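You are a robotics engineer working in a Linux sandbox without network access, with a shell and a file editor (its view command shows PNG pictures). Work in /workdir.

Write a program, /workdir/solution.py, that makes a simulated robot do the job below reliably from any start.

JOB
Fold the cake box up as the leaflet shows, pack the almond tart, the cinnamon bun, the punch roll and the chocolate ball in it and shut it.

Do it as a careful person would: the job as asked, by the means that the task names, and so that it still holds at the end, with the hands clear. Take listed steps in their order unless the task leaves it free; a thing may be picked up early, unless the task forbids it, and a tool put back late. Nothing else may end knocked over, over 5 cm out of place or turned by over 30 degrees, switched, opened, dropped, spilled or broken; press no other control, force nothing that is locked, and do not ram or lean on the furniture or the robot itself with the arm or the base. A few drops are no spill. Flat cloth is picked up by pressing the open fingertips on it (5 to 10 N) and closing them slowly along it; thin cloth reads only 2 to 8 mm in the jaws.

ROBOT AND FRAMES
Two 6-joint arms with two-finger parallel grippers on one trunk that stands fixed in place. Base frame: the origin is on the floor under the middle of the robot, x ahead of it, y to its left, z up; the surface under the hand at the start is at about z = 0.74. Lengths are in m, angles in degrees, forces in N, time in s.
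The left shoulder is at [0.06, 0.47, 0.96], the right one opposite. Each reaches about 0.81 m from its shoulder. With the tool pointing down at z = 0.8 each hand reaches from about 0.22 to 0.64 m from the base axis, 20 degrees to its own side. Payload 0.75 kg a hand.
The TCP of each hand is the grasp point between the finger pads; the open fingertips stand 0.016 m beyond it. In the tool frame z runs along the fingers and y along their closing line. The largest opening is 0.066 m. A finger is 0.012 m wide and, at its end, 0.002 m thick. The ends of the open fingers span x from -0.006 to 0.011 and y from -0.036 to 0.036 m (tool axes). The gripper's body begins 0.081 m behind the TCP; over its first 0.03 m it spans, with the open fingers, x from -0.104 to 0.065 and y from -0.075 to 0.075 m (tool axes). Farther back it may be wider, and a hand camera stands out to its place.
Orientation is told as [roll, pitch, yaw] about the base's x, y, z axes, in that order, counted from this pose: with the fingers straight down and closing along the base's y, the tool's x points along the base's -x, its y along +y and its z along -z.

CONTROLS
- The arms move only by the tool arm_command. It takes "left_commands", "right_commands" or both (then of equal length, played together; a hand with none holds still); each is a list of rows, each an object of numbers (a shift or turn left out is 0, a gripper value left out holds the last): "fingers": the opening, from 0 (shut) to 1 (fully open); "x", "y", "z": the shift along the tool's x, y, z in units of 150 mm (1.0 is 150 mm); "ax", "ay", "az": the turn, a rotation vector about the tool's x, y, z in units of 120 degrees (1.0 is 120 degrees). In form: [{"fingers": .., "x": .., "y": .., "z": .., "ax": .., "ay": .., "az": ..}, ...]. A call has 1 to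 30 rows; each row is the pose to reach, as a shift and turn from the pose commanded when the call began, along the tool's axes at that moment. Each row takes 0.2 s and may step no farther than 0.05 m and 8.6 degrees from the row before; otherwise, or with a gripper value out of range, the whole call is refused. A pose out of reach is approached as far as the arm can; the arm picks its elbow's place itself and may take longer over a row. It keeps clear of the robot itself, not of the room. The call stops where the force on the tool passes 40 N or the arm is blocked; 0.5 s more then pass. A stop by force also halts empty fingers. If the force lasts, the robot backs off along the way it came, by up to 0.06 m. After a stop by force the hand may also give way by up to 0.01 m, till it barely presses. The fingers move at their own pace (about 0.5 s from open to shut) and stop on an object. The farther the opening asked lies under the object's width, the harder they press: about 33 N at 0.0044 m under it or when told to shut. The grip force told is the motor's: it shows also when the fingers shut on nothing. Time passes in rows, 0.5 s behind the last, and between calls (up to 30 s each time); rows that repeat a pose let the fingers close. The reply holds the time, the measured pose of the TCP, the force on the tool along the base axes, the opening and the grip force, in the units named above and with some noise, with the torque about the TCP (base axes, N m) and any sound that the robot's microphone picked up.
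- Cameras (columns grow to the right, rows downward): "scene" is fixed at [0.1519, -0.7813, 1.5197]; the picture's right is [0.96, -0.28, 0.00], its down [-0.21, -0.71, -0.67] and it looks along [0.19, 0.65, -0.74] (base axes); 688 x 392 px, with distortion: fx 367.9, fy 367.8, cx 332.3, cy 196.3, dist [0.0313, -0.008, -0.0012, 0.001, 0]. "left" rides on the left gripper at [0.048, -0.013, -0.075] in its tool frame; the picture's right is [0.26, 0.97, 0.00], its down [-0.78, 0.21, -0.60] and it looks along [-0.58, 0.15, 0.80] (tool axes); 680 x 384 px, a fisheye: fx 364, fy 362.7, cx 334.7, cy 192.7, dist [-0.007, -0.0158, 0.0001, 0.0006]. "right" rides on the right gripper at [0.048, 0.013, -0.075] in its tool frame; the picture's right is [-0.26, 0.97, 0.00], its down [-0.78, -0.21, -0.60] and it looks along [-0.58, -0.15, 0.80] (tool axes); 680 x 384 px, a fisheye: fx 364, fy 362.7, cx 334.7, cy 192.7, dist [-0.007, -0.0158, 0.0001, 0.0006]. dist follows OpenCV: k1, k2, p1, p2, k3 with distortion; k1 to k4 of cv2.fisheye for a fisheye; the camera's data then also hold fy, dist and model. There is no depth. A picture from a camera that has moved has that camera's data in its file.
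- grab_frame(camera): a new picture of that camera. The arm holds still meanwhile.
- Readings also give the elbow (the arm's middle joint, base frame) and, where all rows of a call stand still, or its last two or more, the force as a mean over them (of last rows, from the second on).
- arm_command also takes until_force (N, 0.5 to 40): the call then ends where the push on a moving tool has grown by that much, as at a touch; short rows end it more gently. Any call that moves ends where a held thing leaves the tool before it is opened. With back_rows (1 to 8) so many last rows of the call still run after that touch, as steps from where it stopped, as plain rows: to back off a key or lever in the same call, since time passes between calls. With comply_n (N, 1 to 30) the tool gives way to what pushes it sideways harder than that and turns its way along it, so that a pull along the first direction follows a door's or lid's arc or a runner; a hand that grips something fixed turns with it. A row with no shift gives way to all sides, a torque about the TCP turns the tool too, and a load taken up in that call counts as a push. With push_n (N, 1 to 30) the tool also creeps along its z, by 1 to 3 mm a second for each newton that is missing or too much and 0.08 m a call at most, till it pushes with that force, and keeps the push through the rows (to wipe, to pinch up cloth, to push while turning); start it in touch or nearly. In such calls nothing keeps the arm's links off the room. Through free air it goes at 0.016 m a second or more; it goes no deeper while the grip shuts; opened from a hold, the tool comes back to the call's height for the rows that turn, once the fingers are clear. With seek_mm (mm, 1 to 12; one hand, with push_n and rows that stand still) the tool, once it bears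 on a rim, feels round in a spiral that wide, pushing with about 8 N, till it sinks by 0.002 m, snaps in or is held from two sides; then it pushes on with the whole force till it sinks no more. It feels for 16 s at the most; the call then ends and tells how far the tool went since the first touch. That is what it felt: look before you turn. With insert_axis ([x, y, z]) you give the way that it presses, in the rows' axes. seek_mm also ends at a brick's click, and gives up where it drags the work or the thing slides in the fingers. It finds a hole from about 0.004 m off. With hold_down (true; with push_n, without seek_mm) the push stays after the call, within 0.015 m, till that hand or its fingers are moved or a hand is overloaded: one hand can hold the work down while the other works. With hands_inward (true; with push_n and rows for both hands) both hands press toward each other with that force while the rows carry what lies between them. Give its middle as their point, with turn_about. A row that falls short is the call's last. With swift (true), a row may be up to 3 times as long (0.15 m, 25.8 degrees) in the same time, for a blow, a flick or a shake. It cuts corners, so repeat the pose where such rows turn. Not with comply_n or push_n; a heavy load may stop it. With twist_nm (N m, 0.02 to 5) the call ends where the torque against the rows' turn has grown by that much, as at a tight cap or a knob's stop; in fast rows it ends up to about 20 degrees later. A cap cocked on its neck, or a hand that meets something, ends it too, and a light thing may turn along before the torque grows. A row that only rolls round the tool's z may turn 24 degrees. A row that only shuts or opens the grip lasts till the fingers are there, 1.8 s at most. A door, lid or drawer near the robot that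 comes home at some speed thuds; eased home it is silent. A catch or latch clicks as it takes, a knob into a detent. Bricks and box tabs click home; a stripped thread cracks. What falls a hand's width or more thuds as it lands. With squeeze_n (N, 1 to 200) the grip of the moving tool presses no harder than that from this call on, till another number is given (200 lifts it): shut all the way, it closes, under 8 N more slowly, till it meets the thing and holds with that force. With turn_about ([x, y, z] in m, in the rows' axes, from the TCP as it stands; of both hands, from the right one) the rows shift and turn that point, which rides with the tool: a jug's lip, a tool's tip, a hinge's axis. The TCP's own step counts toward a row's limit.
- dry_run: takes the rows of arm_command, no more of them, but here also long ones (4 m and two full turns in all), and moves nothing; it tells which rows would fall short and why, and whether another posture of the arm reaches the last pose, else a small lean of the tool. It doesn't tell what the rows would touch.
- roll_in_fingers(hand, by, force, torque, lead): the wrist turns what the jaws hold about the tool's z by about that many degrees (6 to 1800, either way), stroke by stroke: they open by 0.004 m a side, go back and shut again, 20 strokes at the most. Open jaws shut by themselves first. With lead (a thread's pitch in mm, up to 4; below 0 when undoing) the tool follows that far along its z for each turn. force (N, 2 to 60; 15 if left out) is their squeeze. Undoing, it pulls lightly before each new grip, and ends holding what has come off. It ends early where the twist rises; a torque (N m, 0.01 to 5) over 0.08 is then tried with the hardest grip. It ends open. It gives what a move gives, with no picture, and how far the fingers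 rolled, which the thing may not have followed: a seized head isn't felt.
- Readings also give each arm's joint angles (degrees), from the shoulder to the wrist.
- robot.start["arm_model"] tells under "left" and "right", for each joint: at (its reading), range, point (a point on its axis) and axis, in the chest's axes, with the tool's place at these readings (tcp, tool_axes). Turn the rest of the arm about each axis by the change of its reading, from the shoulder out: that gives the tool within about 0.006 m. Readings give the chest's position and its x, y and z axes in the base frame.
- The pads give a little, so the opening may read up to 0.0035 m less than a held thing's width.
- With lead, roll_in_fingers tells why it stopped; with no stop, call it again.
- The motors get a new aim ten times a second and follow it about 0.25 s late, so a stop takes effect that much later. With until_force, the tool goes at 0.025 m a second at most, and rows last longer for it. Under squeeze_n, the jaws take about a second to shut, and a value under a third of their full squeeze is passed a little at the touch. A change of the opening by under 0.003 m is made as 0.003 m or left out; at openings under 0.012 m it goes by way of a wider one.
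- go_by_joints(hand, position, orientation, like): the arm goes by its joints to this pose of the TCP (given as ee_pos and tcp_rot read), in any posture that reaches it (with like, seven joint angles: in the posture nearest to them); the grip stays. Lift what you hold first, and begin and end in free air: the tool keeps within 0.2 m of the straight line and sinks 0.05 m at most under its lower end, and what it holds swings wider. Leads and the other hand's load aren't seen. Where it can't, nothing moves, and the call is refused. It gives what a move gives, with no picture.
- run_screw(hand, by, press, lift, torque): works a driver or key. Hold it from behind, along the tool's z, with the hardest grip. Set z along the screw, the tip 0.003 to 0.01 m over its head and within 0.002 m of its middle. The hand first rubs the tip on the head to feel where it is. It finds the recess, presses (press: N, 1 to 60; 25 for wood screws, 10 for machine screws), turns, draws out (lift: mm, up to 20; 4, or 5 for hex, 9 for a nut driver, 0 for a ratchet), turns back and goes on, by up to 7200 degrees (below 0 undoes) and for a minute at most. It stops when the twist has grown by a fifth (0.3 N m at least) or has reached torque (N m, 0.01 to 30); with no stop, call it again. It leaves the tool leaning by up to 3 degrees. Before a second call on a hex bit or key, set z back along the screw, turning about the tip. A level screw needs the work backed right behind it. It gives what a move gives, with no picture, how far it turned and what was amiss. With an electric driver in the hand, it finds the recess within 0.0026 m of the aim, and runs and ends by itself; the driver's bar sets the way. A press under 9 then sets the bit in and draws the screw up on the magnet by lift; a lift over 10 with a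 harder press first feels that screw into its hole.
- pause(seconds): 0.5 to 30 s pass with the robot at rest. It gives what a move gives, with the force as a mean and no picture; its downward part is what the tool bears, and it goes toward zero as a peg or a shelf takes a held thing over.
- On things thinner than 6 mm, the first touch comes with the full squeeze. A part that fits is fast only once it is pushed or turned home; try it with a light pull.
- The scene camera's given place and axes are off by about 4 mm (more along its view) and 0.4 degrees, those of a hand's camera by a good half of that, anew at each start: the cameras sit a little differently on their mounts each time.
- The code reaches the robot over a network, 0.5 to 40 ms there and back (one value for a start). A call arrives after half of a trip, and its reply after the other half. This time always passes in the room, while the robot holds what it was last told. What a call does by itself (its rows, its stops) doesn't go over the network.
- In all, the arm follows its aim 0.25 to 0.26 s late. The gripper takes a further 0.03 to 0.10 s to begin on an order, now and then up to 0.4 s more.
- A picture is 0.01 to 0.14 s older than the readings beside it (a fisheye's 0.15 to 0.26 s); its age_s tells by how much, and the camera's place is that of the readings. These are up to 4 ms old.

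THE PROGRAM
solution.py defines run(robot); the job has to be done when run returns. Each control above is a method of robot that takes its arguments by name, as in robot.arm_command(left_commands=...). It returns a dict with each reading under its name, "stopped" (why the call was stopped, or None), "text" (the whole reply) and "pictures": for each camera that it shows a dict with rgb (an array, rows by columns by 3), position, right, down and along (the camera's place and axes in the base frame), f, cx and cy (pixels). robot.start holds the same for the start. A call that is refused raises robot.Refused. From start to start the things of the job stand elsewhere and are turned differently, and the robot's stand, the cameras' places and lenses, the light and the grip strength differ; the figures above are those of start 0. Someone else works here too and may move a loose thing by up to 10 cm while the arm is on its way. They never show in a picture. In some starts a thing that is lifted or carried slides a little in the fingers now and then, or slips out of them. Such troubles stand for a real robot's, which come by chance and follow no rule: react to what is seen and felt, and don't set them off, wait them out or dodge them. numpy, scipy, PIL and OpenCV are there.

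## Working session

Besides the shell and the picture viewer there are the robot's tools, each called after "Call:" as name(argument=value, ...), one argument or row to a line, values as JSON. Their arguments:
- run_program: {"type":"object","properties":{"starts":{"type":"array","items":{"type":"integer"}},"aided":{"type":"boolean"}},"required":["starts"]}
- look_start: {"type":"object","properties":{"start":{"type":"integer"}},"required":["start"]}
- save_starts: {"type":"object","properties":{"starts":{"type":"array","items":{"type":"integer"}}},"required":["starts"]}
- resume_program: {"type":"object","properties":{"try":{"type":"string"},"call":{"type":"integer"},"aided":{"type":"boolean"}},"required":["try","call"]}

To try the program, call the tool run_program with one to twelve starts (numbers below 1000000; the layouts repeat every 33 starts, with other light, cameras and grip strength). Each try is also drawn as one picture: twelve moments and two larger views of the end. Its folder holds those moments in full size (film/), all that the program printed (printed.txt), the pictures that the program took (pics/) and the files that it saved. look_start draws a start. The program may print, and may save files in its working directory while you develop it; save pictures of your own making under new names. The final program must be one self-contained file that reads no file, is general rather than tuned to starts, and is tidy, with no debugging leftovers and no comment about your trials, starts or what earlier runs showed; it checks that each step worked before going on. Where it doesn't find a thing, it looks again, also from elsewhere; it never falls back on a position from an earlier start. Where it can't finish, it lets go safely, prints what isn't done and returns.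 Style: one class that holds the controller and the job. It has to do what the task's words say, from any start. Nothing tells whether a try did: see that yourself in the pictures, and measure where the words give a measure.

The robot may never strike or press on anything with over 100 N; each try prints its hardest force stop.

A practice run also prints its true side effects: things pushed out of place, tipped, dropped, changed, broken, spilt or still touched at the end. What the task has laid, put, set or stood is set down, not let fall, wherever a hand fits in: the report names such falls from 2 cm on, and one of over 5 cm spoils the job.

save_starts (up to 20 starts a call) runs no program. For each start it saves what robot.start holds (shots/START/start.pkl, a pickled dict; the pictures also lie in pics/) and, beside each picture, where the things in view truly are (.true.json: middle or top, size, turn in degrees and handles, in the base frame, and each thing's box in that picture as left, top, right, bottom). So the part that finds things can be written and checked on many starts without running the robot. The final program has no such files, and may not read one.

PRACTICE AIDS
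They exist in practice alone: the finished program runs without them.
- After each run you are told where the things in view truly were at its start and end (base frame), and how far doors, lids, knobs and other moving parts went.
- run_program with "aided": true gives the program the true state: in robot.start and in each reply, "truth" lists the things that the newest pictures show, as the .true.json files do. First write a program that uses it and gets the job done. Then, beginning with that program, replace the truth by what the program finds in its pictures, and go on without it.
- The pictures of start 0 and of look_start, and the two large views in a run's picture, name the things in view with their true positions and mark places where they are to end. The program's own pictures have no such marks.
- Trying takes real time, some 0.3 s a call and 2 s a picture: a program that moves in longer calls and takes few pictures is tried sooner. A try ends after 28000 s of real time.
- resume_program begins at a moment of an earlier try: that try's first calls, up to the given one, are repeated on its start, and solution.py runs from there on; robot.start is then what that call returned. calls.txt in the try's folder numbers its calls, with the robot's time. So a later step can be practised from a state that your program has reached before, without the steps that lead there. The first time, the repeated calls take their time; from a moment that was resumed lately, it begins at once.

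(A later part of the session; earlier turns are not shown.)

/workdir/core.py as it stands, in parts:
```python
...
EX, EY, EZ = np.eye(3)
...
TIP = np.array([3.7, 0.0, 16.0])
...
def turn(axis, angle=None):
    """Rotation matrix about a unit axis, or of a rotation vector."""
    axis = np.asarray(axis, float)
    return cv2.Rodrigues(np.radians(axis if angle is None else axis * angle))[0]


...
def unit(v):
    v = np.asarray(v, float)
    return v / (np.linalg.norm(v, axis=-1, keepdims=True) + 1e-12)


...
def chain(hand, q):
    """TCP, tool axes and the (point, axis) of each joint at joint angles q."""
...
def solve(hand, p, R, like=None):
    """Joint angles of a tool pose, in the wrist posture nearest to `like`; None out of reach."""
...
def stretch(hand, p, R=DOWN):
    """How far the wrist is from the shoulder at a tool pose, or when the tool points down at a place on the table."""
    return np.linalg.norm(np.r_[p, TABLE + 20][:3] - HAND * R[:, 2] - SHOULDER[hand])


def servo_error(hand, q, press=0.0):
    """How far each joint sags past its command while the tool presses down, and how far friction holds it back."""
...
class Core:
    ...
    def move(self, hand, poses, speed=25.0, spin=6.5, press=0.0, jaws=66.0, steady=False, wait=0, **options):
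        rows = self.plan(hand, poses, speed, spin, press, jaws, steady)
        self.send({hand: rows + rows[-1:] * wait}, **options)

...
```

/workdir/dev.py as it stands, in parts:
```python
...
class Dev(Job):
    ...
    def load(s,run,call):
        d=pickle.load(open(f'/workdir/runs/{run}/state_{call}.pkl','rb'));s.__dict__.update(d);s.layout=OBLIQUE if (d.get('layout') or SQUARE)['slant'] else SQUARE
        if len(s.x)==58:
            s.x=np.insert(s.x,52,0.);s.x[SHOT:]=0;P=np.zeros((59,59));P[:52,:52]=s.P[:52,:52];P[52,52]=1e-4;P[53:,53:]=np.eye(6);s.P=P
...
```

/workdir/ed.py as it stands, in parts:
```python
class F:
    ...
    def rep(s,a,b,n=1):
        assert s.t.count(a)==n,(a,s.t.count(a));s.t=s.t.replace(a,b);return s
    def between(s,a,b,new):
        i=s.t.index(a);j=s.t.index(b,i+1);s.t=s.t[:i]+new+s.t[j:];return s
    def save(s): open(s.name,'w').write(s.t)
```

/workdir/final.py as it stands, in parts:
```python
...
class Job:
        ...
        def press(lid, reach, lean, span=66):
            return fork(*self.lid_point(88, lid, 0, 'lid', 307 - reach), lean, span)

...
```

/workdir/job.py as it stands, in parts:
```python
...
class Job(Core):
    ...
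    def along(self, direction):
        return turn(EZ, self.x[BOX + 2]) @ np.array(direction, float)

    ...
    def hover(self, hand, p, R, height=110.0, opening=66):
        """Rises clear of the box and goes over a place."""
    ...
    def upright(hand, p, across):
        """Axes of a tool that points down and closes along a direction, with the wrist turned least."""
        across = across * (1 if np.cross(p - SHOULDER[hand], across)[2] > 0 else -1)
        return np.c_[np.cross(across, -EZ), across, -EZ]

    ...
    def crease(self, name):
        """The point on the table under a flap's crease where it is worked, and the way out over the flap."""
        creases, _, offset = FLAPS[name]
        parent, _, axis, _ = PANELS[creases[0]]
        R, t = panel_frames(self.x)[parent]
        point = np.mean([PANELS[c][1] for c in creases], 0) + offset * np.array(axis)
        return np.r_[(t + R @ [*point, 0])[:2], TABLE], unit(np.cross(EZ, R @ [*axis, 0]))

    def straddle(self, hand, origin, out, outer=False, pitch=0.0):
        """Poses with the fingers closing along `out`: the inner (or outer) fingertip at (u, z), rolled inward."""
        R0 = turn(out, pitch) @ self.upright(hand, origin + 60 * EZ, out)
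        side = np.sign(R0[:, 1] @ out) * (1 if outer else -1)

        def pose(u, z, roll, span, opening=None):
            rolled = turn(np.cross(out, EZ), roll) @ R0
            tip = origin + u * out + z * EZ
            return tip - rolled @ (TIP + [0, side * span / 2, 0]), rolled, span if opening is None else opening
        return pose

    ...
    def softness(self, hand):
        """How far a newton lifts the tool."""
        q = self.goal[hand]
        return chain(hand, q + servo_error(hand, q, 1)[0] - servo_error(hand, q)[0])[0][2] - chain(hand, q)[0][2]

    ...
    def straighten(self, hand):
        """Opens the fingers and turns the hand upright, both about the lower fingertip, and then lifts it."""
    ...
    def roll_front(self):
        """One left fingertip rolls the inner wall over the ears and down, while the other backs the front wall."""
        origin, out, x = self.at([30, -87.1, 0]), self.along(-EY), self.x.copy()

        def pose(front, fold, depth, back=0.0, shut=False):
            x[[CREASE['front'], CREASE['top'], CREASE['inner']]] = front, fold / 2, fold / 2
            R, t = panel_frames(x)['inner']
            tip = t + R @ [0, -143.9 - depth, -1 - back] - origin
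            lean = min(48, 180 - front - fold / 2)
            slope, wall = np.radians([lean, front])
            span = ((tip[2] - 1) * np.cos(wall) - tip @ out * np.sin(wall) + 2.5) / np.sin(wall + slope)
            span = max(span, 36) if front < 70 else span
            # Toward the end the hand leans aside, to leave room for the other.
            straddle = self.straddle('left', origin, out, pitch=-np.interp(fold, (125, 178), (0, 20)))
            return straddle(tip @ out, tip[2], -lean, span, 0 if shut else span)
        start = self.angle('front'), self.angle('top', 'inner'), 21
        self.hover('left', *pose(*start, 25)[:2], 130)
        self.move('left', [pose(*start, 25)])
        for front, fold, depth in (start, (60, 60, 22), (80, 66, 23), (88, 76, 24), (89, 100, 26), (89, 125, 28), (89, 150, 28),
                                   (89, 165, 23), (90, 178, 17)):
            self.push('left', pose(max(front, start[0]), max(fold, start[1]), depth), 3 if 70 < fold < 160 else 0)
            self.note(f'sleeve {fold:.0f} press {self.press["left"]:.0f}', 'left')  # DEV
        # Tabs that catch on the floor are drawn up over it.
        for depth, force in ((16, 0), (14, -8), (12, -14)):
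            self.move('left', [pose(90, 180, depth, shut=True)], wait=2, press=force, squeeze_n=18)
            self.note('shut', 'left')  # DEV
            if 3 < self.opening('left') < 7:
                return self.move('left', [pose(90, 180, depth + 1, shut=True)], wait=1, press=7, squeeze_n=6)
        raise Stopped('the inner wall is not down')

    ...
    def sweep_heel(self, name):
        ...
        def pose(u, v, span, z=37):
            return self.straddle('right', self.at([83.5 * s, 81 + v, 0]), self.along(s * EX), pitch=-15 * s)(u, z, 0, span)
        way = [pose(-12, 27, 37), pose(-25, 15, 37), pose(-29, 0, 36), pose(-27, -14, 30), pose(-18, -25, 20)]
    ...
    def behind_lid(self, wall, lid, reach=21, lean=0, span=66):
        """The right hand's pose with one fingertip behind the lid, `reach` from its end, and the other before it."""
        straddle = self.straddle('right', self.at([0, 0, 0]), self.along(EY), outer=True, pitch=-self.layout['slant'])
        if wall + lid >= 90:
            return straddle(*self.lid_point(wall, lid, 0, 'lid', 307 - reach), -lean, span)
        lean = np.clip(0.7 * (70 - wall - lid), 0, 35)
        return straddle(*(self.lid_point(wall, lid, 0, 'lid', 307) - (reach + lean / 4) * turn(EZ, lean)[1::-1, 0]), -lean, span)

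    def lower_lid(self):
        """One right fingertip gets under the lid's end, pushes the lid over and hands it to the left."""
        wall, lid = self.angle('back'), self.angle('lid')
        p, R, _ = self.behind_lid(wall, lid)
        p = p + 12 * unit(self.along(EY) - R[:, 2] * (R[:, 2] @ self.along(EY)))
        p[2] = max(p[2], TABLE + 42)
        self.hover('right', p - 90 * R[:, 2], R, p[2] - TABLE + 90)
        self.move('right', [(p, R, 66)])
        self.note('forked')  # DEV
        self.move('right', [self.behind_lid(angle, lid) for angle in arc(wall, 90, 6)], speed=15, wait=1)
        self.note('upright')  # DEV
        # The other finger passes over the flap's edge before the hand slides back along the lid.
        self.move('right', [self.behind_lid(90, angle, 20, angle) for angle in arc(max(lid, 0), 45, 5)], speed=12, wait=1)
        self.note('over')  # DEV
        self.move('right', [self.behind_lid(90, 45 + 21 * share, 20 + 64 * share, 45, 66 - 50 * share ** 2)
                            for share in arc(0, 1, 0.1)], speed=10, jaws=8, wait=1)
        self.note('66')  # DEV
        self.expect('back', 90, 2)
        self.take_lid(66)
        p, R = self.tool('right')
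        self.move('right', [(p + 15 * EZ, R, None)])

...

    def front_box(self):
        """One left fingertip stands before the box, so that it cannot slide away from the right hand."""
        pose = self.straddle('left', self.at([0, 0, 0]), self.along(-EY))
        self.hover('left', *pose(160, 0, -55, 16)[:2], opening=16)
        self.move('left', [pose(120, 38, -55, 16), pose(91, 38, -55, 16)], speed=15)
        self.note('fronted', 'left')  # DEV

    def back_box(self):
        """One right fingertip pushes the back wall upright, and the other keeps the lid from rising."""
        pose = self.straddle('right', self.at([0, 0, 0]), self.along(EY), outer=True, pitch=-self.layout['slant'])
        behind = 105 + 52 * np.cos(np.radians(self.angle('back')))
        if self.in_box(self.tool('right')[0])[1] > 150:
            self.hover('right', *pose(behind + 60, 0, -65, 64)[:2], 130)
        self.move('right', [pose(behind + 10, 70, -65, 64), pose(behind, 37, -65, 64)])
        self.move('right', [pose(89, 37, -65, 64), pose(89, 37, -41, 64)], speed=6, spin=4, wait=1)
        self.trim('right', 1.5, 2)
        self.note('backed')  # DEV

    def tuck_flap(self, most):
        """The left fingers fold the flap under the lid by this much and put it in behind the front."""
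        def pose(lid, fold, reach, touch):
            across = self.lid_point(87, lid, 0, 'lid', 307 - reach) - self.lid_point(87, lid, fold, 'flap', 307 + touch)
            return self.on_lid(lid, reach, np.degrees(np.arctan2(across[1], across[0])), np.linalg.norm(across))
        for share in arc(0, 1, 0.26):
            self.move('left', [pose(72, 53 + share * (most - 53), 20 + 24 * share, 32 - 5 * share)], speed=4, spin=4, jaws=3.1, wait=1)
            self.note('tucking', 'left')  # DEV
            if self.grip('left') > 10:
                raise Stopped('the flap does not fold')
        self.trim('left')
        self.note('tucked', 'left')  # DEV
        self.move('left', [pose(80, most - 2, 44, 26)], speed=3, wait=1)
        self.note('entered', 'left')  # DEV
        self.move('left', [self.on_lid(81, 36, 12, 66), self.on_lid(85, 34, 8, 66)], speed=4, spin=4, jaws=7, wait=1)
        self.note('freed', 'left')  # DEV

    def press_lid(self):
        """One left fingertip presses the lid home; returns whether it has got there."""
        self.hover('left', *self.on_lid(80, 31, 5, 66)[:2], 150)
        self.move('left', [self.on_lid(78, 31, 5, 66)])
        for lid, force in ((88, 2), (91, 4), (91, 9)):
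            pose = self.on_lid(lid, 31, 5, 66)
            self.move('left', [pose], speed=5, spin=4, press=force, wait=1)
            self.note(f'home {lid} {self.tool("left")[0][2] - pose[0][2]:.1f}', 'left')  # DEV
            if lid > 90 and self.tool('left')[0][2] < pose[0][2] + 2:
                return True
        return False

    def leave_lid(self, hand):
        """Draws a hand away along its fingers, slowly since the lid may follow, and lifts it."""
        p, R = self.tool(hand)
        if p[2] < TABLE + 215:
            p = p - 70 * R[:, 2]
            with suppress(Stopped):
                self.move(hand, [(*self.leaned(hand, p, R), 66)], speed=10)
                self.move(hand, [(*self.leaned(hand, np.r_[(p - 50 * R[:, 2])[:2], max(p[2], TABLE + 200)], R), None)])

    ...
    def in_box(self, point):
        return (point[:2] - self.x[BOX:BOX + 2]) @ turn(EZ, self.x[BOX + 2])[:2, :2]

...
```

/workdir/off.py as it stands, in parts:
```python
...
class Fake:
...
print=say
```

```bash
cd /workdir && cat dev.py merge.py t26.py lg.sh stats.sh off.py
```

```text
from job import *
import pickle,os,glob,time
np.set_printoptions(precision=1,suppress=True,linewidth=220)
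TN={'front':'front wall','top':'wall top','inner':'inner wall','back':'back wall','lid':'lid','flap':'lid flap','side+':'right side','side-':'left side','ear+':'right front ear','ear-':'left front ear','heel+':'right back ear','heel-':'left back ear','wing+':'right lid wing','wing-':'left lid wing'}
import builtins
def print(*a,**k):
    with open('log.txt','a') as f: builtins.print(*a,**k,file=f)
say=builtins.print
class Dev(Job):
    def log(s,*a): print(f'[{s.calls}]',*a)
    def T(s): return {t['name']:t for t in getattr(s,'reply',s.reading).get('truth',[])}
    def true_angles(s):
        T=s.T();return {k:T['cake box '+v]['now'] for k,v in TN.items() if 'cake box '+v in T}
    def true_x(s):
        T=s.T();x=s.x.copy()
        for k,v in s.true_angles().items(): x[CREASE[k]]=v
        F=panel_frames(np.r_[np.zeros(BOX+3),x[BOX+3:]]);a=[];b=[]
        PV={'side+':(83.5,0),'side-':(-83.5,0),'front':(0,-87.1),'back':(0,87.1),'lid':(0,139.3),'top':(0,-139.2),'flap':(0,307)}
        for k,v in PV.items():
            t=T.get('cake box '+TN[k])
            if k in('lid','flap') and 'cake box back wall' not in T and abs(x[CREASE['flap']])>5: continue
            if t: R,o=F[k];a.append((R@[*v,0]+o)[:2]);b.append(1000*np.array(t['pivot'][:2]))
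        if 'cake box' in T: a.append([0,0]);b.append(1000*np.array(T['cake box']['centre'][:2]))
        if len(a)<2: return x
        a=np.array(a)@[1,1j];b=np.array(b)@[1,1j]
        r=((b-b.mean())*np.conj(a-a.mean())).sum();r/=abs(r);o=b.mean()-r*a.mean()
        x[BOX:BOX+3]=[o.real,o.imag,x[BOX+2]+wrap(np.degrees(np.angle(r))-x[BOX+2])];return x
    def watch(s,tag=''):
        s.photo('scene');s.note('watch '+tag)
    def true_places(s):
        if not hasattr(s,'places'): s.places={}
        for n,t in s.T().items():
            if n in PASTRIES: s.places[n]=np.array([t['centre'][0]*1000,t['centre'][1]*1000,t['yaw']])
    def track(s): s.x=s.true_x()
    def note(s,tag,hand='right',name=None):
        x=s.true_x();p,Rt=s.tool(hand);op=s.opening(hand);r=s.reading;a=s.true_angles();F=np.array(r[hand+'_contact_force'])
        tips=[p+Rt@(TIP+[0,k*op/2,0]) for k in (1,-1)];extra=[l for l in r['text'].split('\n') if not l.startswith(('left','right','chest','time','stop'))]
        if name in FLAPS:
            cr=FLAPS[name][0];parent,_,ax,_=PANELS[cr[0]];R,t=panel_frames(x)[parent];c=t+R@[*np.mean([PANELS[k][1] for k in cr],0),0];u=unit(np.cross(EZ,R@[*ax,0.]))
            tips=sorted([(round(float((v-c)@u),1),round(float(v[2]-TABLE),1)) for v in tips])
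            print(f'[{s.calls}] {name} {tag}: in {tips[0]} out {tips[1]} op {op:.1f} g {s.grip(hand)} F {F@u:.0f},{F[2]:.0f} |',*[a.get(n) for n in (['front']+cr if name=='inner' else cr)],*extra)
        else:
            R,t=panel_frames(x)['floor'];b=s.T().get('cake box',{})
            print(f'[{s.calls}] {tag}: tips',*[(v-t)@R+EZ for v in tips],f'op {op:.1f} g {s.grip(hand)} F',np.round(F@R),'| box',x[BOX:BOX+3],b.get('tilt',''),' '.join(f'{k} {v:.0f}' for k,v in a.items() if (k in name if name else abs(v)>2 and k not in getattr(s,'quiet',()))),*extra)
    def seen(s,shot,share,creases=()):
        x=s.true_x();a=s.true_angles()
        print(f'[{s.calls}] see {shot["name"]} {share:.2f} box',s.x[BOX:BOX+3],'err',(s.x-x)[BOX:BOX+3],{k:(round(s.angle(k)),round(a.get(k,-99))) for k in CREASE if k in creases or abs(s.angle(k)-a.get(k,s.angle(k)))>3},s.scores if len(getattr(s,'scores',[]))>1 else '')
        s.draw(shot)
    def seen_pastry(s,shot,name,place,score):
        t=s.T().get(name);print(f'[{s.calls}] pastry {name} {shot["name"]} {score:.2f}',place,'err',place-np.r_[1000*np.array(t['centre'][:2]),t['yaw']] if t else '', t.get('tilt','') if t else '')
    def play(s,first=0,last=99):
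        t0=time.time();done=[]
        try:
            for step in s.steps()[first:last]:
                print('==',step.__name__);step();s.save(step.__name__);done.append(f'{s.calls}')
        except Trouble as e: print('TROUBLE',e);say('TROUBLE in',step.__name__,e,'call',s.calls)
        say('checkpoints',*done,'real',int(time.time()-t0))
        s.withdraw()
    def draw(s,shot,tag=''):
        im=(255*(shot['rgb'][...,::-1]/255.)**0.8).astype(np.uint8);im=cv2.resize(im,None,fx=2,fy=2,interpolation=cv2.INTER_CUBIC)
        here,n,off,found=s.debug
        for u,v,o,f in zip(here,n,off,found):
            cv2.circle(im,tuple(np.int32(u*2+.5)),3,(0,200,0) if f and abs(o)<1.5 else (0,0,255) if f else (255,0,0),-1)
        cv2.putText(im,str(s.calls),(5,40),0,1.4,(0,255,0),3)
        cv2.imwrite(f'fit_{s.calls:04d}{tag}.jpg',im)
    HULL=np.array([[x,y,z] for x,ys,zs in((-104,(-28,28),(-81,-150)),(65,(-30,30),(-70,-125)),(-22,(-75,75),(-72,-100)),(22,(-75,75),(-72,-100)),(4,(-36,36),(16,)),(35,(-35,35),(-225,)),(-35,(-35,35),(-225,))) for y in ys for z in zs],float)
    def near(s,hand,qs):
        k=int(os.getcwd().split('_start')[-1].split('_')[0])%33 if '_start' in os.getcwd() else -1
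        L=pickle.load(open('/workdir/leaflets.pkl','rb'))
        worst=(999,);bend=(999,)
        for q in qs:
            p,R,_=chain(hand,q);bend=min(bend,(abs(q[4]),round(q[3])))
            if k in L:
                C=L[k];a,b=C[1]-C[0],C[3]-C[0];pts=p+s.HULL@R.T-C[0]
                u=np.clip(pts@a/(a@a),0,1);v=np.clip(pts@b/(b@b),0,1);n=unit(np.cross(a,b));n*=np.sign(n[2])
                d=np.linalg.norm(pts-u[:,None]*a-v[:,None]*b,axis=1)*np.where((pts@n<0)&(u>0)&(u<1)&(v<1),-1,1)
                worst=min(worst,(round(d.min()),*s.HULL[d.argmin()].tolist()))
        if worst[0]<30: s.log('NEAR leaflet',hand,worst)
        return bend
    def jump(s,hand,q):
        s.near(hand,np.linspace(s.joints(hand),q,8));return super().jump(hand,q)
    def send(s,plans,again=2,**o):
        for hand,plan in plans.items():
            b=s.near(hand,[a for a,_ in plan])
            if b[0]<11: s.log('SINGULAR',hand,round(b[0]),b[1])
        return super().send(plans,again,**o)
    def photo(s,name):
        shot=super().photo(name);pickle.dump((shot,s.x.copy(),s.P.copy(),s.true_x(),s.T()),open(f'shot_{s.calls:04d}.pkl','wb'));return shot
    def save(s,tag=''):
        d={k:v for k,v in s.__dict__.items() if k not in('robot',)};pickle.dump(d,open(f'state_{s.calls}.pkl','wb'));print('checkpoint',tag,s.calls,'t',s.reading['time'])
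    def load(s,run,call):
        d=pickle.load(open(f'/workdir/runs/{run}/state_{call}.pkl','rb'));s.__dict__.update(d);s.layout=OBLIQUE if (d.get('layout') or SQUARE)['slant'] else SQUARE
        if len(s.x)==58:
            s.x=np.insert(s.x,52,0.);s.x[SHOT:]=0;P=np.zeros((59,59));P[:52,:52]=s.P[:52,:52];P[52,52]=1e-4;P[53:,53:]=np.eye(6);s.P=P
    def resume(s,last=99):
        """Finds the checkpoint whose readings match the resumed moment and plays on from there."""
        st=s.robot.start;best=None
        key=lambda r:np.r_[r['time']/20,r['left_ee_pos'],r['right_ee_pos'],np.array(r['left_tcp_rot'])/100]
        start=os.getcwd().split('_start')[-1].split('_')[0]
        for f in glob.glob(f'/workdir/runs/*_start{start}/log.txt'):
            if int(f.split('/')[-2][:3])<77: continue
            for l in open(f):
                if l.startswith('checkpoint'):
                    _,tag,call,_,t=l.split()
                    if abs(float(t)-st['time'])<25:
                        run=f.split('/')[-2];r=pickle.load(open(f'/workdir/runs/{run}/state_{call}.pkl','rb'))['reading'];d=np.abs(key(r)-key(st))[1:].sum()
                        if best is None or d<best[0]: best=(d,run,int(call),tag)
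        say('resuming',best);s.load(best[1],best[2]);s.reading=st
        first=[f.__name__ for f in s.steps()].index(best[3])+1
        s.play(first,first+last)
import re,sys
def clean(t): return ''.join(l for l in t.splitlines(True) if not l.rstrip().endswith('# DEV'))
core,job=clean(open('/workdir/core.py').read()),clean(open('/workdir/job.py').read())
chead,cbody=core.split('class Core:\n')
jhead,jbody=job.split('class Job(Core):\n')
jhead=jhead.replace('from core import *\n\n','')
doc='''"""Folds a cake box up from its flat blank, packs four pastries in it and shuts it."""\n'''
cls='class Job:\n    """Keeps an estimate of the arms, the cameras and the box, fitted to pictures, and does the job with it."""\n\n'
out=doc+chead+jhead+cls+cbody.rstrip('\n')+'\n\n'+jbody.rstrip('\n')+'\n\n\ndef run(robot):\n    Job(robot).run()\n'
open(sys.argv[1] if len(sys.argv)>1 else '/workdir/final.py','w').write(out)
from off import *
s=Dev(Fake());s.layout=OBLIQUE
for st in ((351,-161,135),(340,-190,138),(331,-212,140)):
    s.x[BOX:BOX+3]=st;pose=s.stance('inner')
    for roll in (0,14,26,36,45):
        p,R,_=pose(7,0,roll,50);q=solve('right',p,R);rail=p+R@[0,0,-85]
        print(st,roll,q,round(stretch('right',p,R)),'tip',s.in_box(p+R@TIP),'rail',s.in_box(rail))
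s.x[BOX:BOX+3]=OBLIQUE['back'];s.x[CREASE['wing-']]=89
for trail in range(0,41,5):
    print(trail,s.held('right','wing-',(-109,232),unit([1,-1]),{CREASE['back']:(0,92),CREASE['lid']:(0,-trail)},signs=(-1,))[0])
for n in LOCKED: s.x[CREASE[n]]=89
for L in (SQUARE,OBLIQUE):
  s.layout=L;k=list(L)[:8]
  for a,b in zip(k,k[1:]):
    s.x[BOX:BOX+3]=L[a];print(a,b,[np.round(s.carrying(n,b)[0]) for n in ('side-','side+','front')])
s.x[BOX:BOX+3]=SQUARE['back'];print(s.held('right','wing-',(-109,232),unit([1,-1]),{CREASE['back']:(0,92)},signs=(-1,))[0])
#!/bin/bash
# lg.sh run from to [pattern] [width]
awk -v a=$2 -v b=$3 '{ if (match($0,/^\[[0-9]+\]/)) {n=substr($0,2,RLENGTH-2)+0; if (n>=a && n<=b) print} }' runs/$1/log.txt | grep -E "${4:-.}" | sed -E 's/ +/ /g; s/\[ /[/g; s/([0-9]\.[0-9])[0-9]{4,}/\1/g' | cut -c1-${5:-200}
#!/bin/bash
for d in runs/$1_*; do f=$d/log.txt; echo "== $d: rounds $(for n in 'side+' 'side-' inner flap 'wing+' 'wing-'; do grep -cF "] $n down" $f; done | tr '\n' ' ') bent $(grep -c '] bent' $f) carried $(grep -c '] carried' $f) rolls $(grep -c 'sleeve 178' $f) ridge $(grep -c '] ridge' $f) swept $(grep -c '] swept' $f) grips $(grep -c '] carrying' $f) aside $(grep -c '] aside' $f) lid $(grep -c '] forked' $f) lowsee $(grep -E 'see (right|left) 0\.[0-7]' $f | awk '{printf "%s%s ",$1,$4}')"
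grep -E "STOP|REFUS|TROUBLE" $f | grep -v "left the tool" | cut -c1-${2:-170}; done
from dev import *
class Fake:
    start=pickle.load(open('/workdir/shots/0/start.pkl','rb'))
def loadshot(run,call):
    shot,x,P,xt,T=pickle.load(open(glob.glob(f'/workdir/runs/{run:03d}_*/shot_{call:04d}.pkl')[0],'rb'))
    s=Dev(Fake());s.x=x.copy();s.P=P.copy();s.calls=call;s.reply={'truth':list(T.values())};return s,shot,xt
print=say
```

```bash
cd /workdir && grep -n -A7 "def stance" job_v13.py; python3 t26.py | head -16; ./lg.sh 091_start3 542 620 "inner" 170 | head -40
```

```text
241:    def stance(self, name):
242-        """Poses with one fingertip `inset` behind a flap's crease and the other beyond the flap."""
243-        pose = self.straddle('right', *self.crease(name), pitch=self.layout['slant'] * (name == 'inner'))
244-        return lambda inset, z, *rest: pose(-inset, z + 3.4, *rest)
245-
246-    def softness(self, hand):
247-        """How far a newton lifts the tool."""
248-        q = self.goal[hand]
(351, -161, 135) 0 [ 48.6  64.4  41.4 -13.6  75.4  97.2] 585 tip [ -21.8 -159.5] rail [  -2.3 -159.5]
(351, -161, 135) 14 [ 48.9  51.4  67.9 -18.8  49.2 106.5] 533 tip [ -21.8 -158.8] rail [  -2.3 -134.8]
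(351, -161, 135) 26 [ 49.3  45.1  83.1 -30.9  30.4 121.2] 490 tip [ -21.8 -157. ] rail [  -2.3 -113.5]
(351, -161, 135) 36 [ 49.6  42.2  93.1 -59.6  18.5 152.1] 458 tip [ -21.8 -154.8] rail [ -2.3 -96.5]
(351, -161, 135) 45 [  49.9   41.4  100.3 -108.6   17.6 -156.9] 432 tip [ -21.8 -152.2] rail [ -2.3 -82.1]
(340, -190, 138) 0 [ 48.3  56.   58.5 -14.4  66.3  96.2] 555 tip [ -21.8 -159.5] rail [  -2.3 -159.5]
(340, -190, 138) 14 [ 48.4  46.   78.9 -19.7  42.9 105.1] 503 tip [ -21.8 -158.8] rail [  -2.3 -134.8]
(340, -190, 138) 26 [ 48.4  40.7  92.4 -33.5  24.8 121.4] 460 tip [ -21.8 -157. ] rail [  -2.3 -113.5]
(340, -190, 138) 36 [ 48.4  38.4 101.5 -73.   14.1 162.9] 427 tip [ -21.8 -154.8] rail [ -2.3 -96.5]
(340, -190, 138) 45 [  48.5   38.   108.2 -128.8   17.5 -139.5] 402 tip [ -21.8 -152.2] rail [ -2.3 -82.1]
(331, -212, 140) 0 [ 48.1  51.   68.5 -15.1  60.8  95.5] 532 tip [ -21.8 -159.5] rail [  -2.3 -159.5]
(331, -212, 140) 14 [ 47.9  42.3  86.4 -20.6  38.6 104.2] 480 tip [ -21.8 -158.8] rail [  -2.3 -134.8]
(331, -212, 140) 26 [ 47.7  37.6  98.9 -36.3  20.8 122.3] 437 tip [ -21.8 -157. ] rail [  -2.3 -113.5]
(331, -212, 140) 36 [ 47.5  35.7 107.5 -88.4  11.7 176.2] 404 tip [ -21.8 -154.8] rail [ -2.3 -96.5]
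(331, -212, 140) 45 [  47.3   35.7  113.9 -142.4   18.7 -128.1] 379 tip [ -21.8 -152.2] rail [ -2.3 -82.1]
0 inf
[545] see right 0.90 box [344.3 -170.6 137.5] err [0.5 1.5 0.2] {'top': (0, 0), 'inner': (0, 0)} 
[562] see right 0.83 box [338.3 -179.5 137.8] err [0.3 1.2 0.3] {'top': (2, 1), 'inner': (1, 1), 'heel+': (-7, -2)} [143.2, 140.0, 122.8, 89.1, 17.6, 20.4, -50.4]
[573] inner down: in (-8.8, 4.2) out (55.1, 2.3) op 63.9 g 0.0 F -19,26 | -0.0 0.9 0.7
[574] inner squeeze: in (-6.4, 3.9) out (53.4, 2.7) op 59.8 g 9.6 F 10,23 | -0.1 1.1 0.6
[575] inner rolled: in (-7.3, 4.4) out (50.1, 19.1) op 59.2 g 6.9 F 8,23 | -0.1 9.6 10.3
[576] inner rolled: in (-7.5, 4.5) out (44.1, 30.5) op 57.8 g 8.0 F 7,24 | -0.1 14.2 20.2
[577] inner rolled: in (0.0, 6.0) out (39.8, 35.6) op 49.6 g 6.6 F 6,22 | 0.6 11.9 30.4
[578] STOP stopped in row 3 (right hand): the held thing left the tool; the commanded pose is now the measured one: tips [2.7 -180.6 38.6] [4.4 -143.6 8.2] op 47.9 g 1.1 
[579] STOP stopped in row 7 (right hand): the force on the tool passed its limit at 49 N (the readings are from after the stop); the commanded pose is now the me: tips [3
[584] see right 0.71 box [345. -194.1 141.2] err [0.8 1.3 0.1] {'top': (6, -1), 'inner': (6, 11), 'side-': (81, 88)} [84.4, 96.4, 92.8, 31.6, 27.6, 25.2, -37.2]
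[592] inner down: in (-11.8, 3.5) out (54.2, 3.6) op 66.0 g 0.0 F -5,26 | -0.0 0.4 11.0
[593] inner closed: in (-11.8, 3.5) out (52.5, 3.4) op 64.3 g 5.2 F 10,24 | -0.0 0.5 11.0
[594] inner rolled: in (-12.4, 4.1) out (48.6, 19.2) op 62.9 g 5.5 F 9,23 | -0.1 5.7 24.0
[595] inner rolled: in (-13.2, 4.5) out (41.6, 31.2) op 60.9 g 2.8 F 7,25 | -0.1 10.8 34.7
[596] inner rolled: in (-12.1, 6.3) out (32.9, 39.3) op 55.8 g 2.3 F 7,25 | 0.1 11.7 47.6
[597] STOP stopped in row 4 (right hand): the held thing left the tool; the commanded pose is now the measured one: tips [-0.7 -172.2 46. ] [-2.2 -132.7 11.6] op 52.4 g 0
[598] inner rolled: in (-4.9, 17.9) out (29.0, 53.6) op 49.3 g 0.0 F 7,37 | 2.5 -0.5 22.7
[606] see right 0.92 box [340.8 -200.2 140.9] err [0.7 1.7 0.2] {'top': (11, 0), 'inner': (10, 23)} [75.2, 103.2, 104.4, 100.4, -5.1, -7.6, -7.6]
[614] inner down: in (-11.2, 3.7) out (54.8, 3.4) op 66.0 g 0.0 F -10,24 | -0.0 0.4 22.7
[615] inner closed: in (-11.0, 3.8) out (49.2, 3.5) op 60.2 g 1.0 F 5,24 | -0.0 0.4 22.7
[616] inner closed: in (-10.9, 3.8) out (48.6, 3.7) op 59.5 g 7.5 F 7,22 | -0.0 0.4 22.7
[617] inner rolled: in (-11.5, 4.0) out (43.7, 17.7) op 56.8 g 4.2 F 4,25 | -0.1 3.7 38.5
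[618] inner rolled: in (-12.2, 4.3) out (36.4, 28.2) op 54.1 g 6.3 F 4,22 | -0.1 7.2 51.4
[619] STOP stopped in row 7 (right hand): the held thing left the tool; the commanded pose is now the measured one: tips [0. -169.3 34.6] [-0.7 -132.4 7.4] op 45.9 g 1.1 
[620] inner rolled: in (-8.0, 6.3) out (29.0, 34.0) op 46.2 g 2.2 F 2,30 | 0.1 8.9 62.1
```

```bash
cd /workdir && cat > t27.py <<'E'
from off import *
s=Dev(Fake());s.layout=OBLIQUE
L=pickle.load(open('/workdir/leaflets.pkl','rb'))
def clear(p,R):
    o=[]
    for k in (2,3,23,30):
        C=L[k];a,b=C[1]-C[0],C[3]-C[0];pts=p+s.HULL@R.T-C[0]
        u=np.clip(pts@a/(a@a),0,1);v=np.clip(pts@b/(b@b),0,1);n=unit(np.cross(a,b));n*=np.sign(n[2])
        d=np.linalg.norm(pts-u[:,None]*a-v[:,None]*b,axis=1)*np.where((pts@n<0)&(u>0)&(u<1)&(v<1),-1,1);o.append(round(d.min()))
    return o
for sl in (13,18):
  for st in ((351,-161,135),(340,-190,138),(331,-212,140)):
    s.x[BOX:BOX+3]=st;origin,out=s.crease('inner')
    ps=s.straddle('right', origin + 1.65 * sl * np.cross(EZ, out), out, pitch=sl)
    for roll in (0,14,26,36,45):
        p,R,_=ps(-7,3.4,roll,50);q=solve('right',p,R);rail=p+R@[0,0,-85];mot=p+R@[-104,0,-85];cam=p+R@[65,0,-75]
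        print(sl,st,roll,q,round(stretch('right',p,R)),'tip',s.in_box(p+R@TIP),'rail',s.in_box(rail),'mot',s.in_box(mot),round(mot[2]-740),'cam',s.in_box(cam),round(cam[2]-740),clear(p,R))
E
python3 t27.py
```

```text
13 (351, -161, 135) 0 [ 43.9  64.   42.2  13.5  74.5 -94.8] 584 tip [  21.4 -159.5] rail [   2.3 -159.5] mot [ 103.7 -159.5] 126 cam [ -58.7 -159.5] 78 [221, 177, 150, 122]
13 (351, -161, 135) 14 [  43.8   51.1   68.3   17.9   48.2 -103.3] 532 tip [  21.4 -158.8] rail [   2.3 -134.8] mot [ 103.7 -129.1] 128 cam [ -58.7 -140.7] 82 [219, 171, 146, 123]
13 (351, -161, 135) 26 [  43.7   44.9   83.6   28.9   28.9 -117. ] 489 tip [  21.4 -157. ] rail [   2.3 -113.5] mot [ 103.7 -103.3] 125 cam [ -58.7 -124.2] 82 [217, 166, 141, 121]
13 (351, -161, 135) 36 [  43.6   42.    93.5   58.4   16.3 -148.4] 456 tip [  21.4 -154.8] rail [  2.3 -96.4] mot [103.7 -82.7] 117 cam [ -58.7 -110.8] 79 [215, 162, 136, 118]
13 (351, -161, 135) 45 [ 43.6  41.2 100.7 115.   15.5 153.1] 430 tip [  21.4 -152.2] rail [  2.3 -82.1] mot [103.7 -65.5] 108 cam [-58.7 -99.3] 74 [212, 158, 131, 114]
13 (340, -190, 138) 0 [  43.4   56.4   57.7   14.    67.6 -100.1] 557 tip [  21.4 -159.5] rail [   2.3 -159.5] mot [ 103.7 -159.5] 126 cam [ -58.7 -159.5] 78 [214, 165, 141, 120]
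13 (340, -190, 138) 14 [  43.    46.3   78.3   20.4   44.5 -109.9] 505 tip [  21.4 -158.8] rail [   2.3 -134.8] mot [ 103.7 -129.1] 128 cam [ -58.7 -140.7] 82 [212, 160, 136, 118]
13 (340, -190, 138) 26 [  42.5   41.    91.8   35.6   27.  -127.6] 462 tip [  21.4 -157. ] rail [   2.3 -113.5] mot [ 103.7 -103.3] 125 cam [ -58.7 -124.2] 82 [209, 156, 130, 115]
13 (340, -190, 138) 36 [  42.1   38.6  100.9   71.4   17.4 -165.5] 430 tip [  21.4 -154.8] rail [  2.3 -96.4] mot [103.7 -82.7] 117 cam [ -58.7 -110.8] 79 [206, 153, 124, 111]
13 (340, -190, 138) 45 [ 41.7  38.3 107.6 118.1  19.8 145.8] 404 tip [  21.4 -152.2] rail [  2.3 -82.1] mot [103.7 -65.5] 108 cam [-58.7 -99.3] 74 [202, 150, 119, 108]
13 (331, -212, 140) 0 [42.2 52.1 66.7 14.4 63.7 75.6] 536 tip [  21.4 -159.5] rail [  -4.9 -159.5] mot [-106.2 -159.5] 78 cam [  60.7 -159.5] 106 [166, 118, 94, 75]
13 (331, -212, 140) 14 [41.4 43.3 84.7 22.5 42.3 64.3] 485 tip [  21.4 -158.8] rail [  -4.9 -135.2] mot [-106.2 -140.9] 81 cam [  60.7 -134. ] 109 [163, 113, 89, 72]
13 (331, -212, 140) 26 [40.6 38.6 97.2 41.  26.4 43.3] 443 tip [  21.4 -157. ] rail [  -4.9 -114.2] mot [-106.2 -124.5] 81 cam [  60.7 -112.1] 106 [160, 110, 83, 69]
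13 (331, -212, 140) 36 [ 39.8  36.7 105.7  78.4  19.2   3.6] 411 tip [  21.4 -154.8] rail [ -4.9 -97.4] mot [-106.2 -111.2] 78 cam [ 60.7 -94.6] 101 [156, 107, 77, 66]
13 (331, -212, 140) 45 [ 39.1  36.6 112.  117.5  23.3 -37.7] 386 tip [  21.4 -152.2] rail [ -4.9 -83.2] mot [-106.2  -99.8] 74 cam [ 60.7 -79.8] 94 [152, 104, 70, 62]
18 (351, -161, 135) 0 [ 43.   64.6  41.9  18.7  74.9 -97.1] 584 tip [  29.7 -159.5] rail [   2.  -159.5] mot [ 100.9 -159.5] 133 cam [ -56.7 -159.5] 71 [221, 177, 149, 121]
18 (351, -161, 135) 14 [  42.8   51.9   67.8   24.6   49.7 -108.8] 534 tip [  29.7 -158.8] rail [   2.  -135.3] mot [ 100.9 -127.5] 135 cam [ -56.7 -142.5] 75 [219, 171, 145, 122]
18 (351, -161, 135) 26 [  42.6   45.8   82.7   38.    32.  -125.8] 492 tip [  29.7 -157. ] rail [   2.  -114.4] mot [ 100.9 -100.3] 131 cam [ -56.7 -127.4] 75 [217, 166, 140, 120]
18 (351, -161, 135) 36 [  42.4   42.9   92.6   65.7   21.5 -156.3] 460 tip [  29.7 -154.8] rail [  2.  -97.6] mot [100.9 -78.8] 123 cam [ -56.7 -115. ] 73 [213, 162, 136, 117]
18 (351, -161, 135) 45 [ 42.2  42.1  99.6 106.3  20.8 160.6] 434 tip [  29.7 -152.2] rail [  2.  -83.5] mot [100.9 -60.8] 113 cam [ -56.7 -104.4] 69 [208, 159, 128, 114]
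18 (340, -190, 138) 0 [  42.4   57.1   57.2   19.3   68.7 -103.1] 558 tip [  29.7 -159.5] rail [   2.  -159.5] mot [ 100.9 -159.5] 133 cam [ -56.7 -159.5] 71 [214, 164, 139, 119]
18 (340, -190, 138) 14 [  41.9   47.2   77.5   27.1   46.7 -115.7] 507 tip [  29.7 -158.8] rail [   2.  -135.3] mot [ 100.9 -127.5] 135 cam [ -56.7 -142.5] 75 [212, 160, 135, 117]
18 (340, -190, 138) 26 [  41.3   41.9   90.8   43.7   30.9 -135.8] 466 tip [  29.7 -157. ] rail [   2.  -114.4] mot [ 100.9 -100.3] 131 cam [ -56.7 -127.4] 75 [210, 156, 130, 114]
18 (340, -190, 138) 36 [  40.8   39.7   99.8   74.    23.1 -168.9] 434 tip [  29.7 -154.8] rail [  2.  -97.6] mot [100.9 -78.8] 123 cam [ -56.7 -115. ] 73 [204, 153, 124, 111]
18 (340, -190, 138) 45 [ 40.3  39.3 106.4 109.   24.8 153.4] 409 tip [  29.7 -152.2] rail [  2.  -83.5] mot [100.9 -60.8] 113 cam [ -56.7 -104.4] 69 [198, 151, 116, 108]
18 (331, -212, 140) 0 [41.2 53.  66.1 19.7 65.1 72.2] 538 tip [  29.7 -159.5] rail [  -5.  -159.5] mot [-103.9 -159.5] 66 cam [  59.9 -159.5] 109 [164, 115, 91, 71]
18 (331, -212, 140) 14 [40.3 44.4 83.8 29.1 45.  58.5] 488 tip [  29.7 -158.8] rail [  -5.  -135.8] mot [-103.9 -143.6] 70 cam [  59.9 -133.3] 112 [162, 111, 86, 70]
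18 (331, -212, 140) 26 [39.4 39.8 96.  47.9 30.9 36.2] 448 tip [  29.7 -157. ] rail [  -5.  -115.4] mot [-103.9 -129.5] 71 cam [  59.9 -110.8] 109 [159, 108, 81, 67]
18 (331, -212, 140) 36 [ 38.6  37.9 104.4  78.2  25.    2.9] 417 tip [  29.7 -154.8] rail [ -5. -99.] mot [-103.9 -117.9] 69 cam [ 59.9 -92.8] 103 [154, 105, 75, 64]
18 (331, -212, 140) 45 [ 37.8  37.8 110.5 108.7  28.  -30.5] 392 tip [  29.7 -152.2] rail [ -5.  -85.1] mot [-103.9 -107.8] 65 cam [ 59.9 -77.6] 96 [147, 102, 65, 61]
```

```bash
cd /workdir && cp job.py job_v14.py && cp core.py core_v14.py && cat ed.py && python3 - <<'E'
from ed import F
F('job.py').between('    def straddle(','    def softness(','''    def straddle(self, hand, origin, out, outer=False, slant=0.0):
        """Poses with the fingers closing along `out`: the inner (or outer) fingertip at (u, z), rolled inward."""
        R0 = self.upright(hand, origin + 600 * turn(out, slant) @ EZ, out)
        side = np.sign(R0[:, 1] @ out) * (1 if outer else -1)

        def pose(u, z, roll, span, opening=None, aside=slant):
            rolled = turn(np.cross(out, EZ), roll) @ turn(out, aside) @ R0
            tip = origin + u * out + z * EZ
            return tip - rolled @ (TIP + [0, side * span / 2, 0]), rolled, span if opening is None else opening
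        return pose

    def stance(self, name):
        """Poses with one fingertip `inset` behind a flap's crease and the other beyond the flap."""
        # A slanted hand works off the middle and rolls less far, so that it still clears the ears and the sides.
        (origin, out), slant = self.crease(name), 0.6 * self.layout['slant'] * (name == 'inner')
        pose = self.straddle('right', origin + 1.5 * slant * np.cross(EZ, out), out, slant=slant)
        return lambda inset, z, roll, *jaws: pose(-inset, z + 3.4, min(roll, 45 - slant / 4), *jaws)

''').rep('''            straddle = self.straddle('left', origin, out, pitch=-np.interp(fold, (125, 178), (0, 20)))
            return straddle(tip @ out, tip[2], -lean, span, 0 if shut else span)''','''            return straddle(tip @ out, tip[2], -lean, span, 0 if shut else span, -np.interp(fold, (125, 178), (0, 20)))''').rep('''self.along(-EY), self.x.copy()

        def pose(front''','''self.along(-EY), self.x.copy()
        straddle = self.straddle('left', origin, out)

        def pose(front''').save()
E
sed -i 's/pitch=-15 \* s/slant=-15 * s/; s/pitch=-self.layout/slant=-self.layout/' job.py; grep -n "pitch" job.py; sed -n '/def straddle/,/def bear_down/p' job.py | tail -12
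```

```text
class F:
    def __init__(s,name): s.name=name;s.t=open(name).read()
    def rep(s,a,b,n=1):
        assert s.t.count(a)==n,(a,s.t.count(a));s.t=s.t.replace(a,b);return s
    def between(s,a,b,new):
        i=s.t.index(a);j=s.t.index(b,i+1);s.t=s.t[:i]+new+s.t[j:];return s
    def save(s): open(s.name,'w').write(s.t)
        """Poses with one fingertip `inset` behind a flap's crease and the other beyond the flap."""
        # A slanted hand works off the middle and rolls less far, so that it still clears the ears and the sides.
        (origin, out), slant = self.crease(name), 0.6 * self.layout['slant'] * (name == 'inner')
        pose = self.straddle('right', origin + 1.5 * slant * np.cross(EZ, out), out, slant=slant)
        return lambda inset, z, roll, *jaws: pose(-inset, z + 3.4, min(roll, 45 - slant / 4), *jaws)

    def softness(self, hand):
        """How far a newton lifts the tool."""
        q = self.goal[hand]
        return chain(hand, q + servo_error(hand, q, 1)[0] - servo_error(hand, q)[0])[0][2] - chain(hand, q)[0][2]

    def bear_down(self, hand, pose, force):
```

```bash
cd /workdir && cat > stub.py <<'E'
from off import *
L=pickle.load(open('/workdir/leaflets.pkl','rb'))
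class Stub(Dev):
    def __init__(s,layout,station):
        s.q=None;Dev.__init__(s,Fake());s.q=dict(s.goal);s.layout=layout;s.x[BOX:BOX+3]=layout[station];s.rows=[]
    def joints(s,hand): return Dev.joints(s,hand) if s.q is None else s.goal[hand]
    def opening(s,hand): return max(s.gap[hand],2)
    def note(s,*a,**k): pass
    def log(s,*a): pass
    def jump(s,hand,q): s.goal[hand]=q;s.rows.append((hand,q))
    def send(s,plans,again=2,**o):
        for h,pl in plans.items(): s.rows+=[(h,a+servo_error(h,a,s.press[h])[0]) for a,_ in pl]
    def report(s,tag):
        for h in HANDS:
            Q=np.array([q for k,q in s.rows if k==h])
            if not len(Q): continue
            P=[chain(h,q)[:2] for q in Q];pts=np.vstack([p+s.HULL@R.T for p,R in P]);o=[]
            for k in ((2,3,23,30) if s.layout['slant'] else (0,20)):
                C=L[k];a,b=C[1]-C[0],C[3]-C[0];d=pts-C[0]
                u=np.clip(d@a/(a@a),0,1);v=np.clip(d@b/(b@b),0,1);n=unit(np.cross(a,b));n*=np.sign(n[2])
                o.append(round((np.linalg.norm(d-u[:,None]*a-v[:,None]*b,axis=1)*np.where((d@n<0)&(u>0)&(u<1)&(v<1),-1,1)).min()))
            print(f'{tag:14s}{h:6s} q2<{Q[:,1].max():.0f} q3<{Q[:,2].max():.0f} q4 {Q[:,3].min():.0f}..{Q[:,3].max():.0f} q5 {Q[:,4].min():.0f}..{Q[:,4].max():.0f} q6 {Q[:,5].min():.0f}..{Q[:,5].max():.0f} stretch {max(stretch(h,*p) for p in P):.0f} minx {pts[:,0].min():.0f} leaf',o)
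        s.rows=[]
    def t(s,name,*a):
        try: getattr(s,name)(*a)
        except Trouble as e: print(name,'TROUBLE',e)
        s.report(name)
E
cat > t28.py <<'E'
from stub import *
for lay in (SQUARE,OBLIQUE):
  for dy in (-4,4):
    print('--',lay['slant'],dy)
    s=Stub(lay,'packing');s.x[BOX+2]+=dy
    for n,a in LOCKED.items(): s.x[CREASE[n]]=a
    s.x[CREASE['back']]=21
    s.t('lower_lid');s.t('back_box');s.t('leave_lid','left');s.t('take_lid',66);s.t('tuck_flap',108);s.t('press_lid');s.t('leave_lid','left');s.t('leave_lid','right');s.t('front_box')
s=Stub(OBLIQUE,'ears')
for st in ((351,-161,135),(361,-151,131),(331,-212,140)):
    s.x[BOX:BOX+3]=st;pose=s.stance('inner');s.hover('right',*pose(7,0,0,55)[:2]);s.move('right',[pose(7,0,0,60),pose(14,0,45,50)]);s.straighten('right');s.report('inner')
E
python3 t28.py
```

```text
-- 0 -4Traceback (most recent call last):
  File "/workdir/t28.py", line 8, in <module>
    s.t('lower_lid');s.t('back_box');s.t('leave_lid','left');s.t('take_lid',66);s.t('tuck_flap',108);s.t('press_lid');s.t('leave_lid','left');s.t('leave_lid','right');s.t('front_box')
    ~~~^^^^^^^^^^^^^
  File "/workdir/stub.py", line 27, in t
    s.report(name)
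    ~~~~~~~~^^^^^^
  File "/workdir/stub.py", line 19, in report
    C=L[k];a,b=C[1]-C[0],C[3]-C[0];d=pts-C[0]
      ~^^^
KeyError: 0
```

```bash
cd /workdir && sed -i "s/else (0,20))/else ())/" stub.py && python3 t28.py
```

```text
-- 0 -4
lower_lid     left   q2<30 q3<89 q4 -0..11 q5 54..82 q6 24..41 stretch 492 minx 302 leaf []
lower_lid     right  q2<36 q3<134 q4 -0..69 q5 28..87 q6 -31..59 stretch 556 minx 269 leaf []
back_box      right  q2<37 q3<124 q4 74..117 q5 27..52 q6 -66..-17 stretch 412 minx 280 leaf []
leave_lid     left   q2<28 q3<88 q4 10..10 q5 56..66 q6 38..39 stretch 485 minx 304 leaf []
take_lid      left   q2<30 q3<89 q4 10..11 q5 54..66 q6 38..41 stretch 492 minx 302 leaf []
tuck_flap     left   q2<34 q3<94 q4 7..24 q5 43..53 q6 26..41 stretch 481 minx 301 leaf []
press_lid     left   q2<36 q3<87 q4 4..7 q5 54..66 q6 42..44 stretch 497 minx 299 leaf []
leave_lid     left   q2<34 q3<86 q4 4..4 q5 56..73 q6 43..44 stretch 504 minx 305 leaf []
leave_lid     right  q2<28 q3<117 q4 51..73 q5 28..42 q6 -16..4 stretch 392 minx 281 leaf []
front_box     left   q2<39 q3<121 q4 4..94 q5 47..73 q6 -57..44 stretch 504 minx 305 leaf []
-- 0 4
lower_lid     left   q2<28 q3<92 q4 -0..9 q5 52..82 q6 24..51 stretch 483 minx 289 leaf []
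lower_lid     right  q2<37 q3<122 q4 -0..64 q5 36..88 q6 -29..51 stretch 561 minx 299 leaf []
back_box      right  q2<39 q3<115 q4 66..102 q5 35..56 q6 -59..-16 stretch 431 minx 304 leaf []
leave_lid     left   q2<26 q3<91 q4 8..9 q5 53..63 q6 48..49 stretch 473 minx 288 leaf []
take_lid      left   q2<28 q3<92 q4 8..9 q5 52..63 q6 48..51 stretch 483 minx 288 leaf []
tuck_flap     left   q2<33 q3<97 q4 6..22 q5 38..51 q6 36..51 stretch 471 minx 289 leaf []
press_lid     left   q2<35 q3<90 q4 3..6 q5 53..65 q6 51..54 stretch 488 minx 288 leaf []
leave_lid     left   q2<33 q3<89 q4 3..3 q5 54..71 q6 53..53 stretch 494 minx 291 leaf []
leave_lid     right  q2<31 q3<110 q4 49..65 q5 36..50 q6 -16..-2 stretch 415 minx 306 leaf []
front_box     left   q2<36 q3<131 q4 3..110 q5 43..71 q6 -66..53 stretch 494 minx 278 leaf []
-- 22 -4
lower_lid     left   q2<45 q3<89 q4 -0..12 q5 73..83 q6 7..24 stretch 562 minx 366 leaf [341, 321, 275, 226]
lower_lid     right  q2<44 q3<144 q4 21..81 q5 35..95 q6 -20..78 stretch 577 minx 199 leaf [155, 143, 60, 84]
back_box      right  q2<38 q3<125 q4 79..124 q5 34..53 q6 -60..-3 stretch 424 minx 264 leaf [166, 127, 82, 80]
leave_lid     left   q2<43 q3<60 q4 12..12 q5 74..85 q6 7..9 stretch 566 minx 381 leaf [354, 335, 289, 239]
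take_lid      left   q2<45 q3<62 q4 12..12 q5 73..85 q6 7..10 stretch 566 minx 368 leaf [341, 321, 275, 226]
tuck_flap     left   q2<48 q3<65 q4 8..24 q5 67..72 q6 -0..10 stretch 550 minx 368 leaf [325, 305, 257, 210]
press_lid     left   q2<49 q3<63 q4 5..8 q5 69..80 q6 10..12 stretch 561 minx 371 leaf [322, 304, 252, 204]
leave_lid     left   q2<47 q3<61 q4 5..5 q5 70..88 q6 11..12 stretch 572 minx 380 leaf [330, 312, 262, 213]
leave_lid     right  q2<32 q3<114 q4 58..78 q5 34..47 q6 -2..16 stretch 406 minx 299 leaf [180, 147, 103, 99]
front_box     left   q2<60 q3<66 q4 5..58 q5 75..88 q6 -33..12 stretch 572 minx 384 leaf [370, 356, 276, 230]
-- 22 4
lower_lid     left   q2<42 q3<89 q4 -0..12 q5 68..82 q6 15..24 stretch 545 minx 361 leaf [357, 336, 288, 238]
lower_lid     right  q2<48 q3<134 q4 20..67 q5 43..102 q6 -17..71 stretch 589 minx 240 leaf [116, 105, 29, 48]
back_box      right  q2<40 q3<118 q4 70..108 q5 41..56 q6 -53..-1 stretch 445 minx 294 leaf [148, 106, 69, 61]
leave_lid     left   q2<39 q3<67 q4 12..12 q5 69..80 q6 15..16 stretch 548 minx 370 leaf [369, 351, 302, 251]
take_lid      left   q2<42 q3<68 q4 12..12 q5 68..80 q6 15..18 stretch 548 minx 361 leaf [357, 336, 288, 238]
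tuck_flap     left   q2<45 q3<72 q4 8..24 q5 61..67 q6 6..18 stretch 537 minx 359 leaf [340, 320, 270, 221]
press_lid     left   q2<46 q3<68 q4 5..8 q5 65..76 q6 18..20 stretch 548 minx 361 leaf [337, 320, 265, 216]
leave_lid     left   q2<44 q3<67 q4 5..5 q5 66..84 q6 19..20 stretch 558 minx 369 leaf [345, 328, 275, 225]
leave_lid     right  q2<35 q3<106 q4 54..69 q5 42..57 q6 -1..12 stretch 429 minx 318 leaf [164, 126, 93, 81]
front_box     left   q2<53 q3<81 q4 5..64 q5 66..84 q6 -37..20 stretch 558 minx 372 leaf [391, 361, 296, 249]
inner         right  q2<67 q3<100 q4 4..97 q5 15..80 q6 -9..85 stretch 590 minx 326 leaf [165, 114, 89, 73]
inner         right  q2<73 q3<97 q4 3..93 q5 12..82 q6 -3..90 stretch 601 minx 331 leaf [164, 114, 90, 65]
inner         right  q2<54 q3<112 q4 3..107 q5 18..75 q6 -27..89 stretch 564 minx 308 leaf [151, 104, 70, 61]
```

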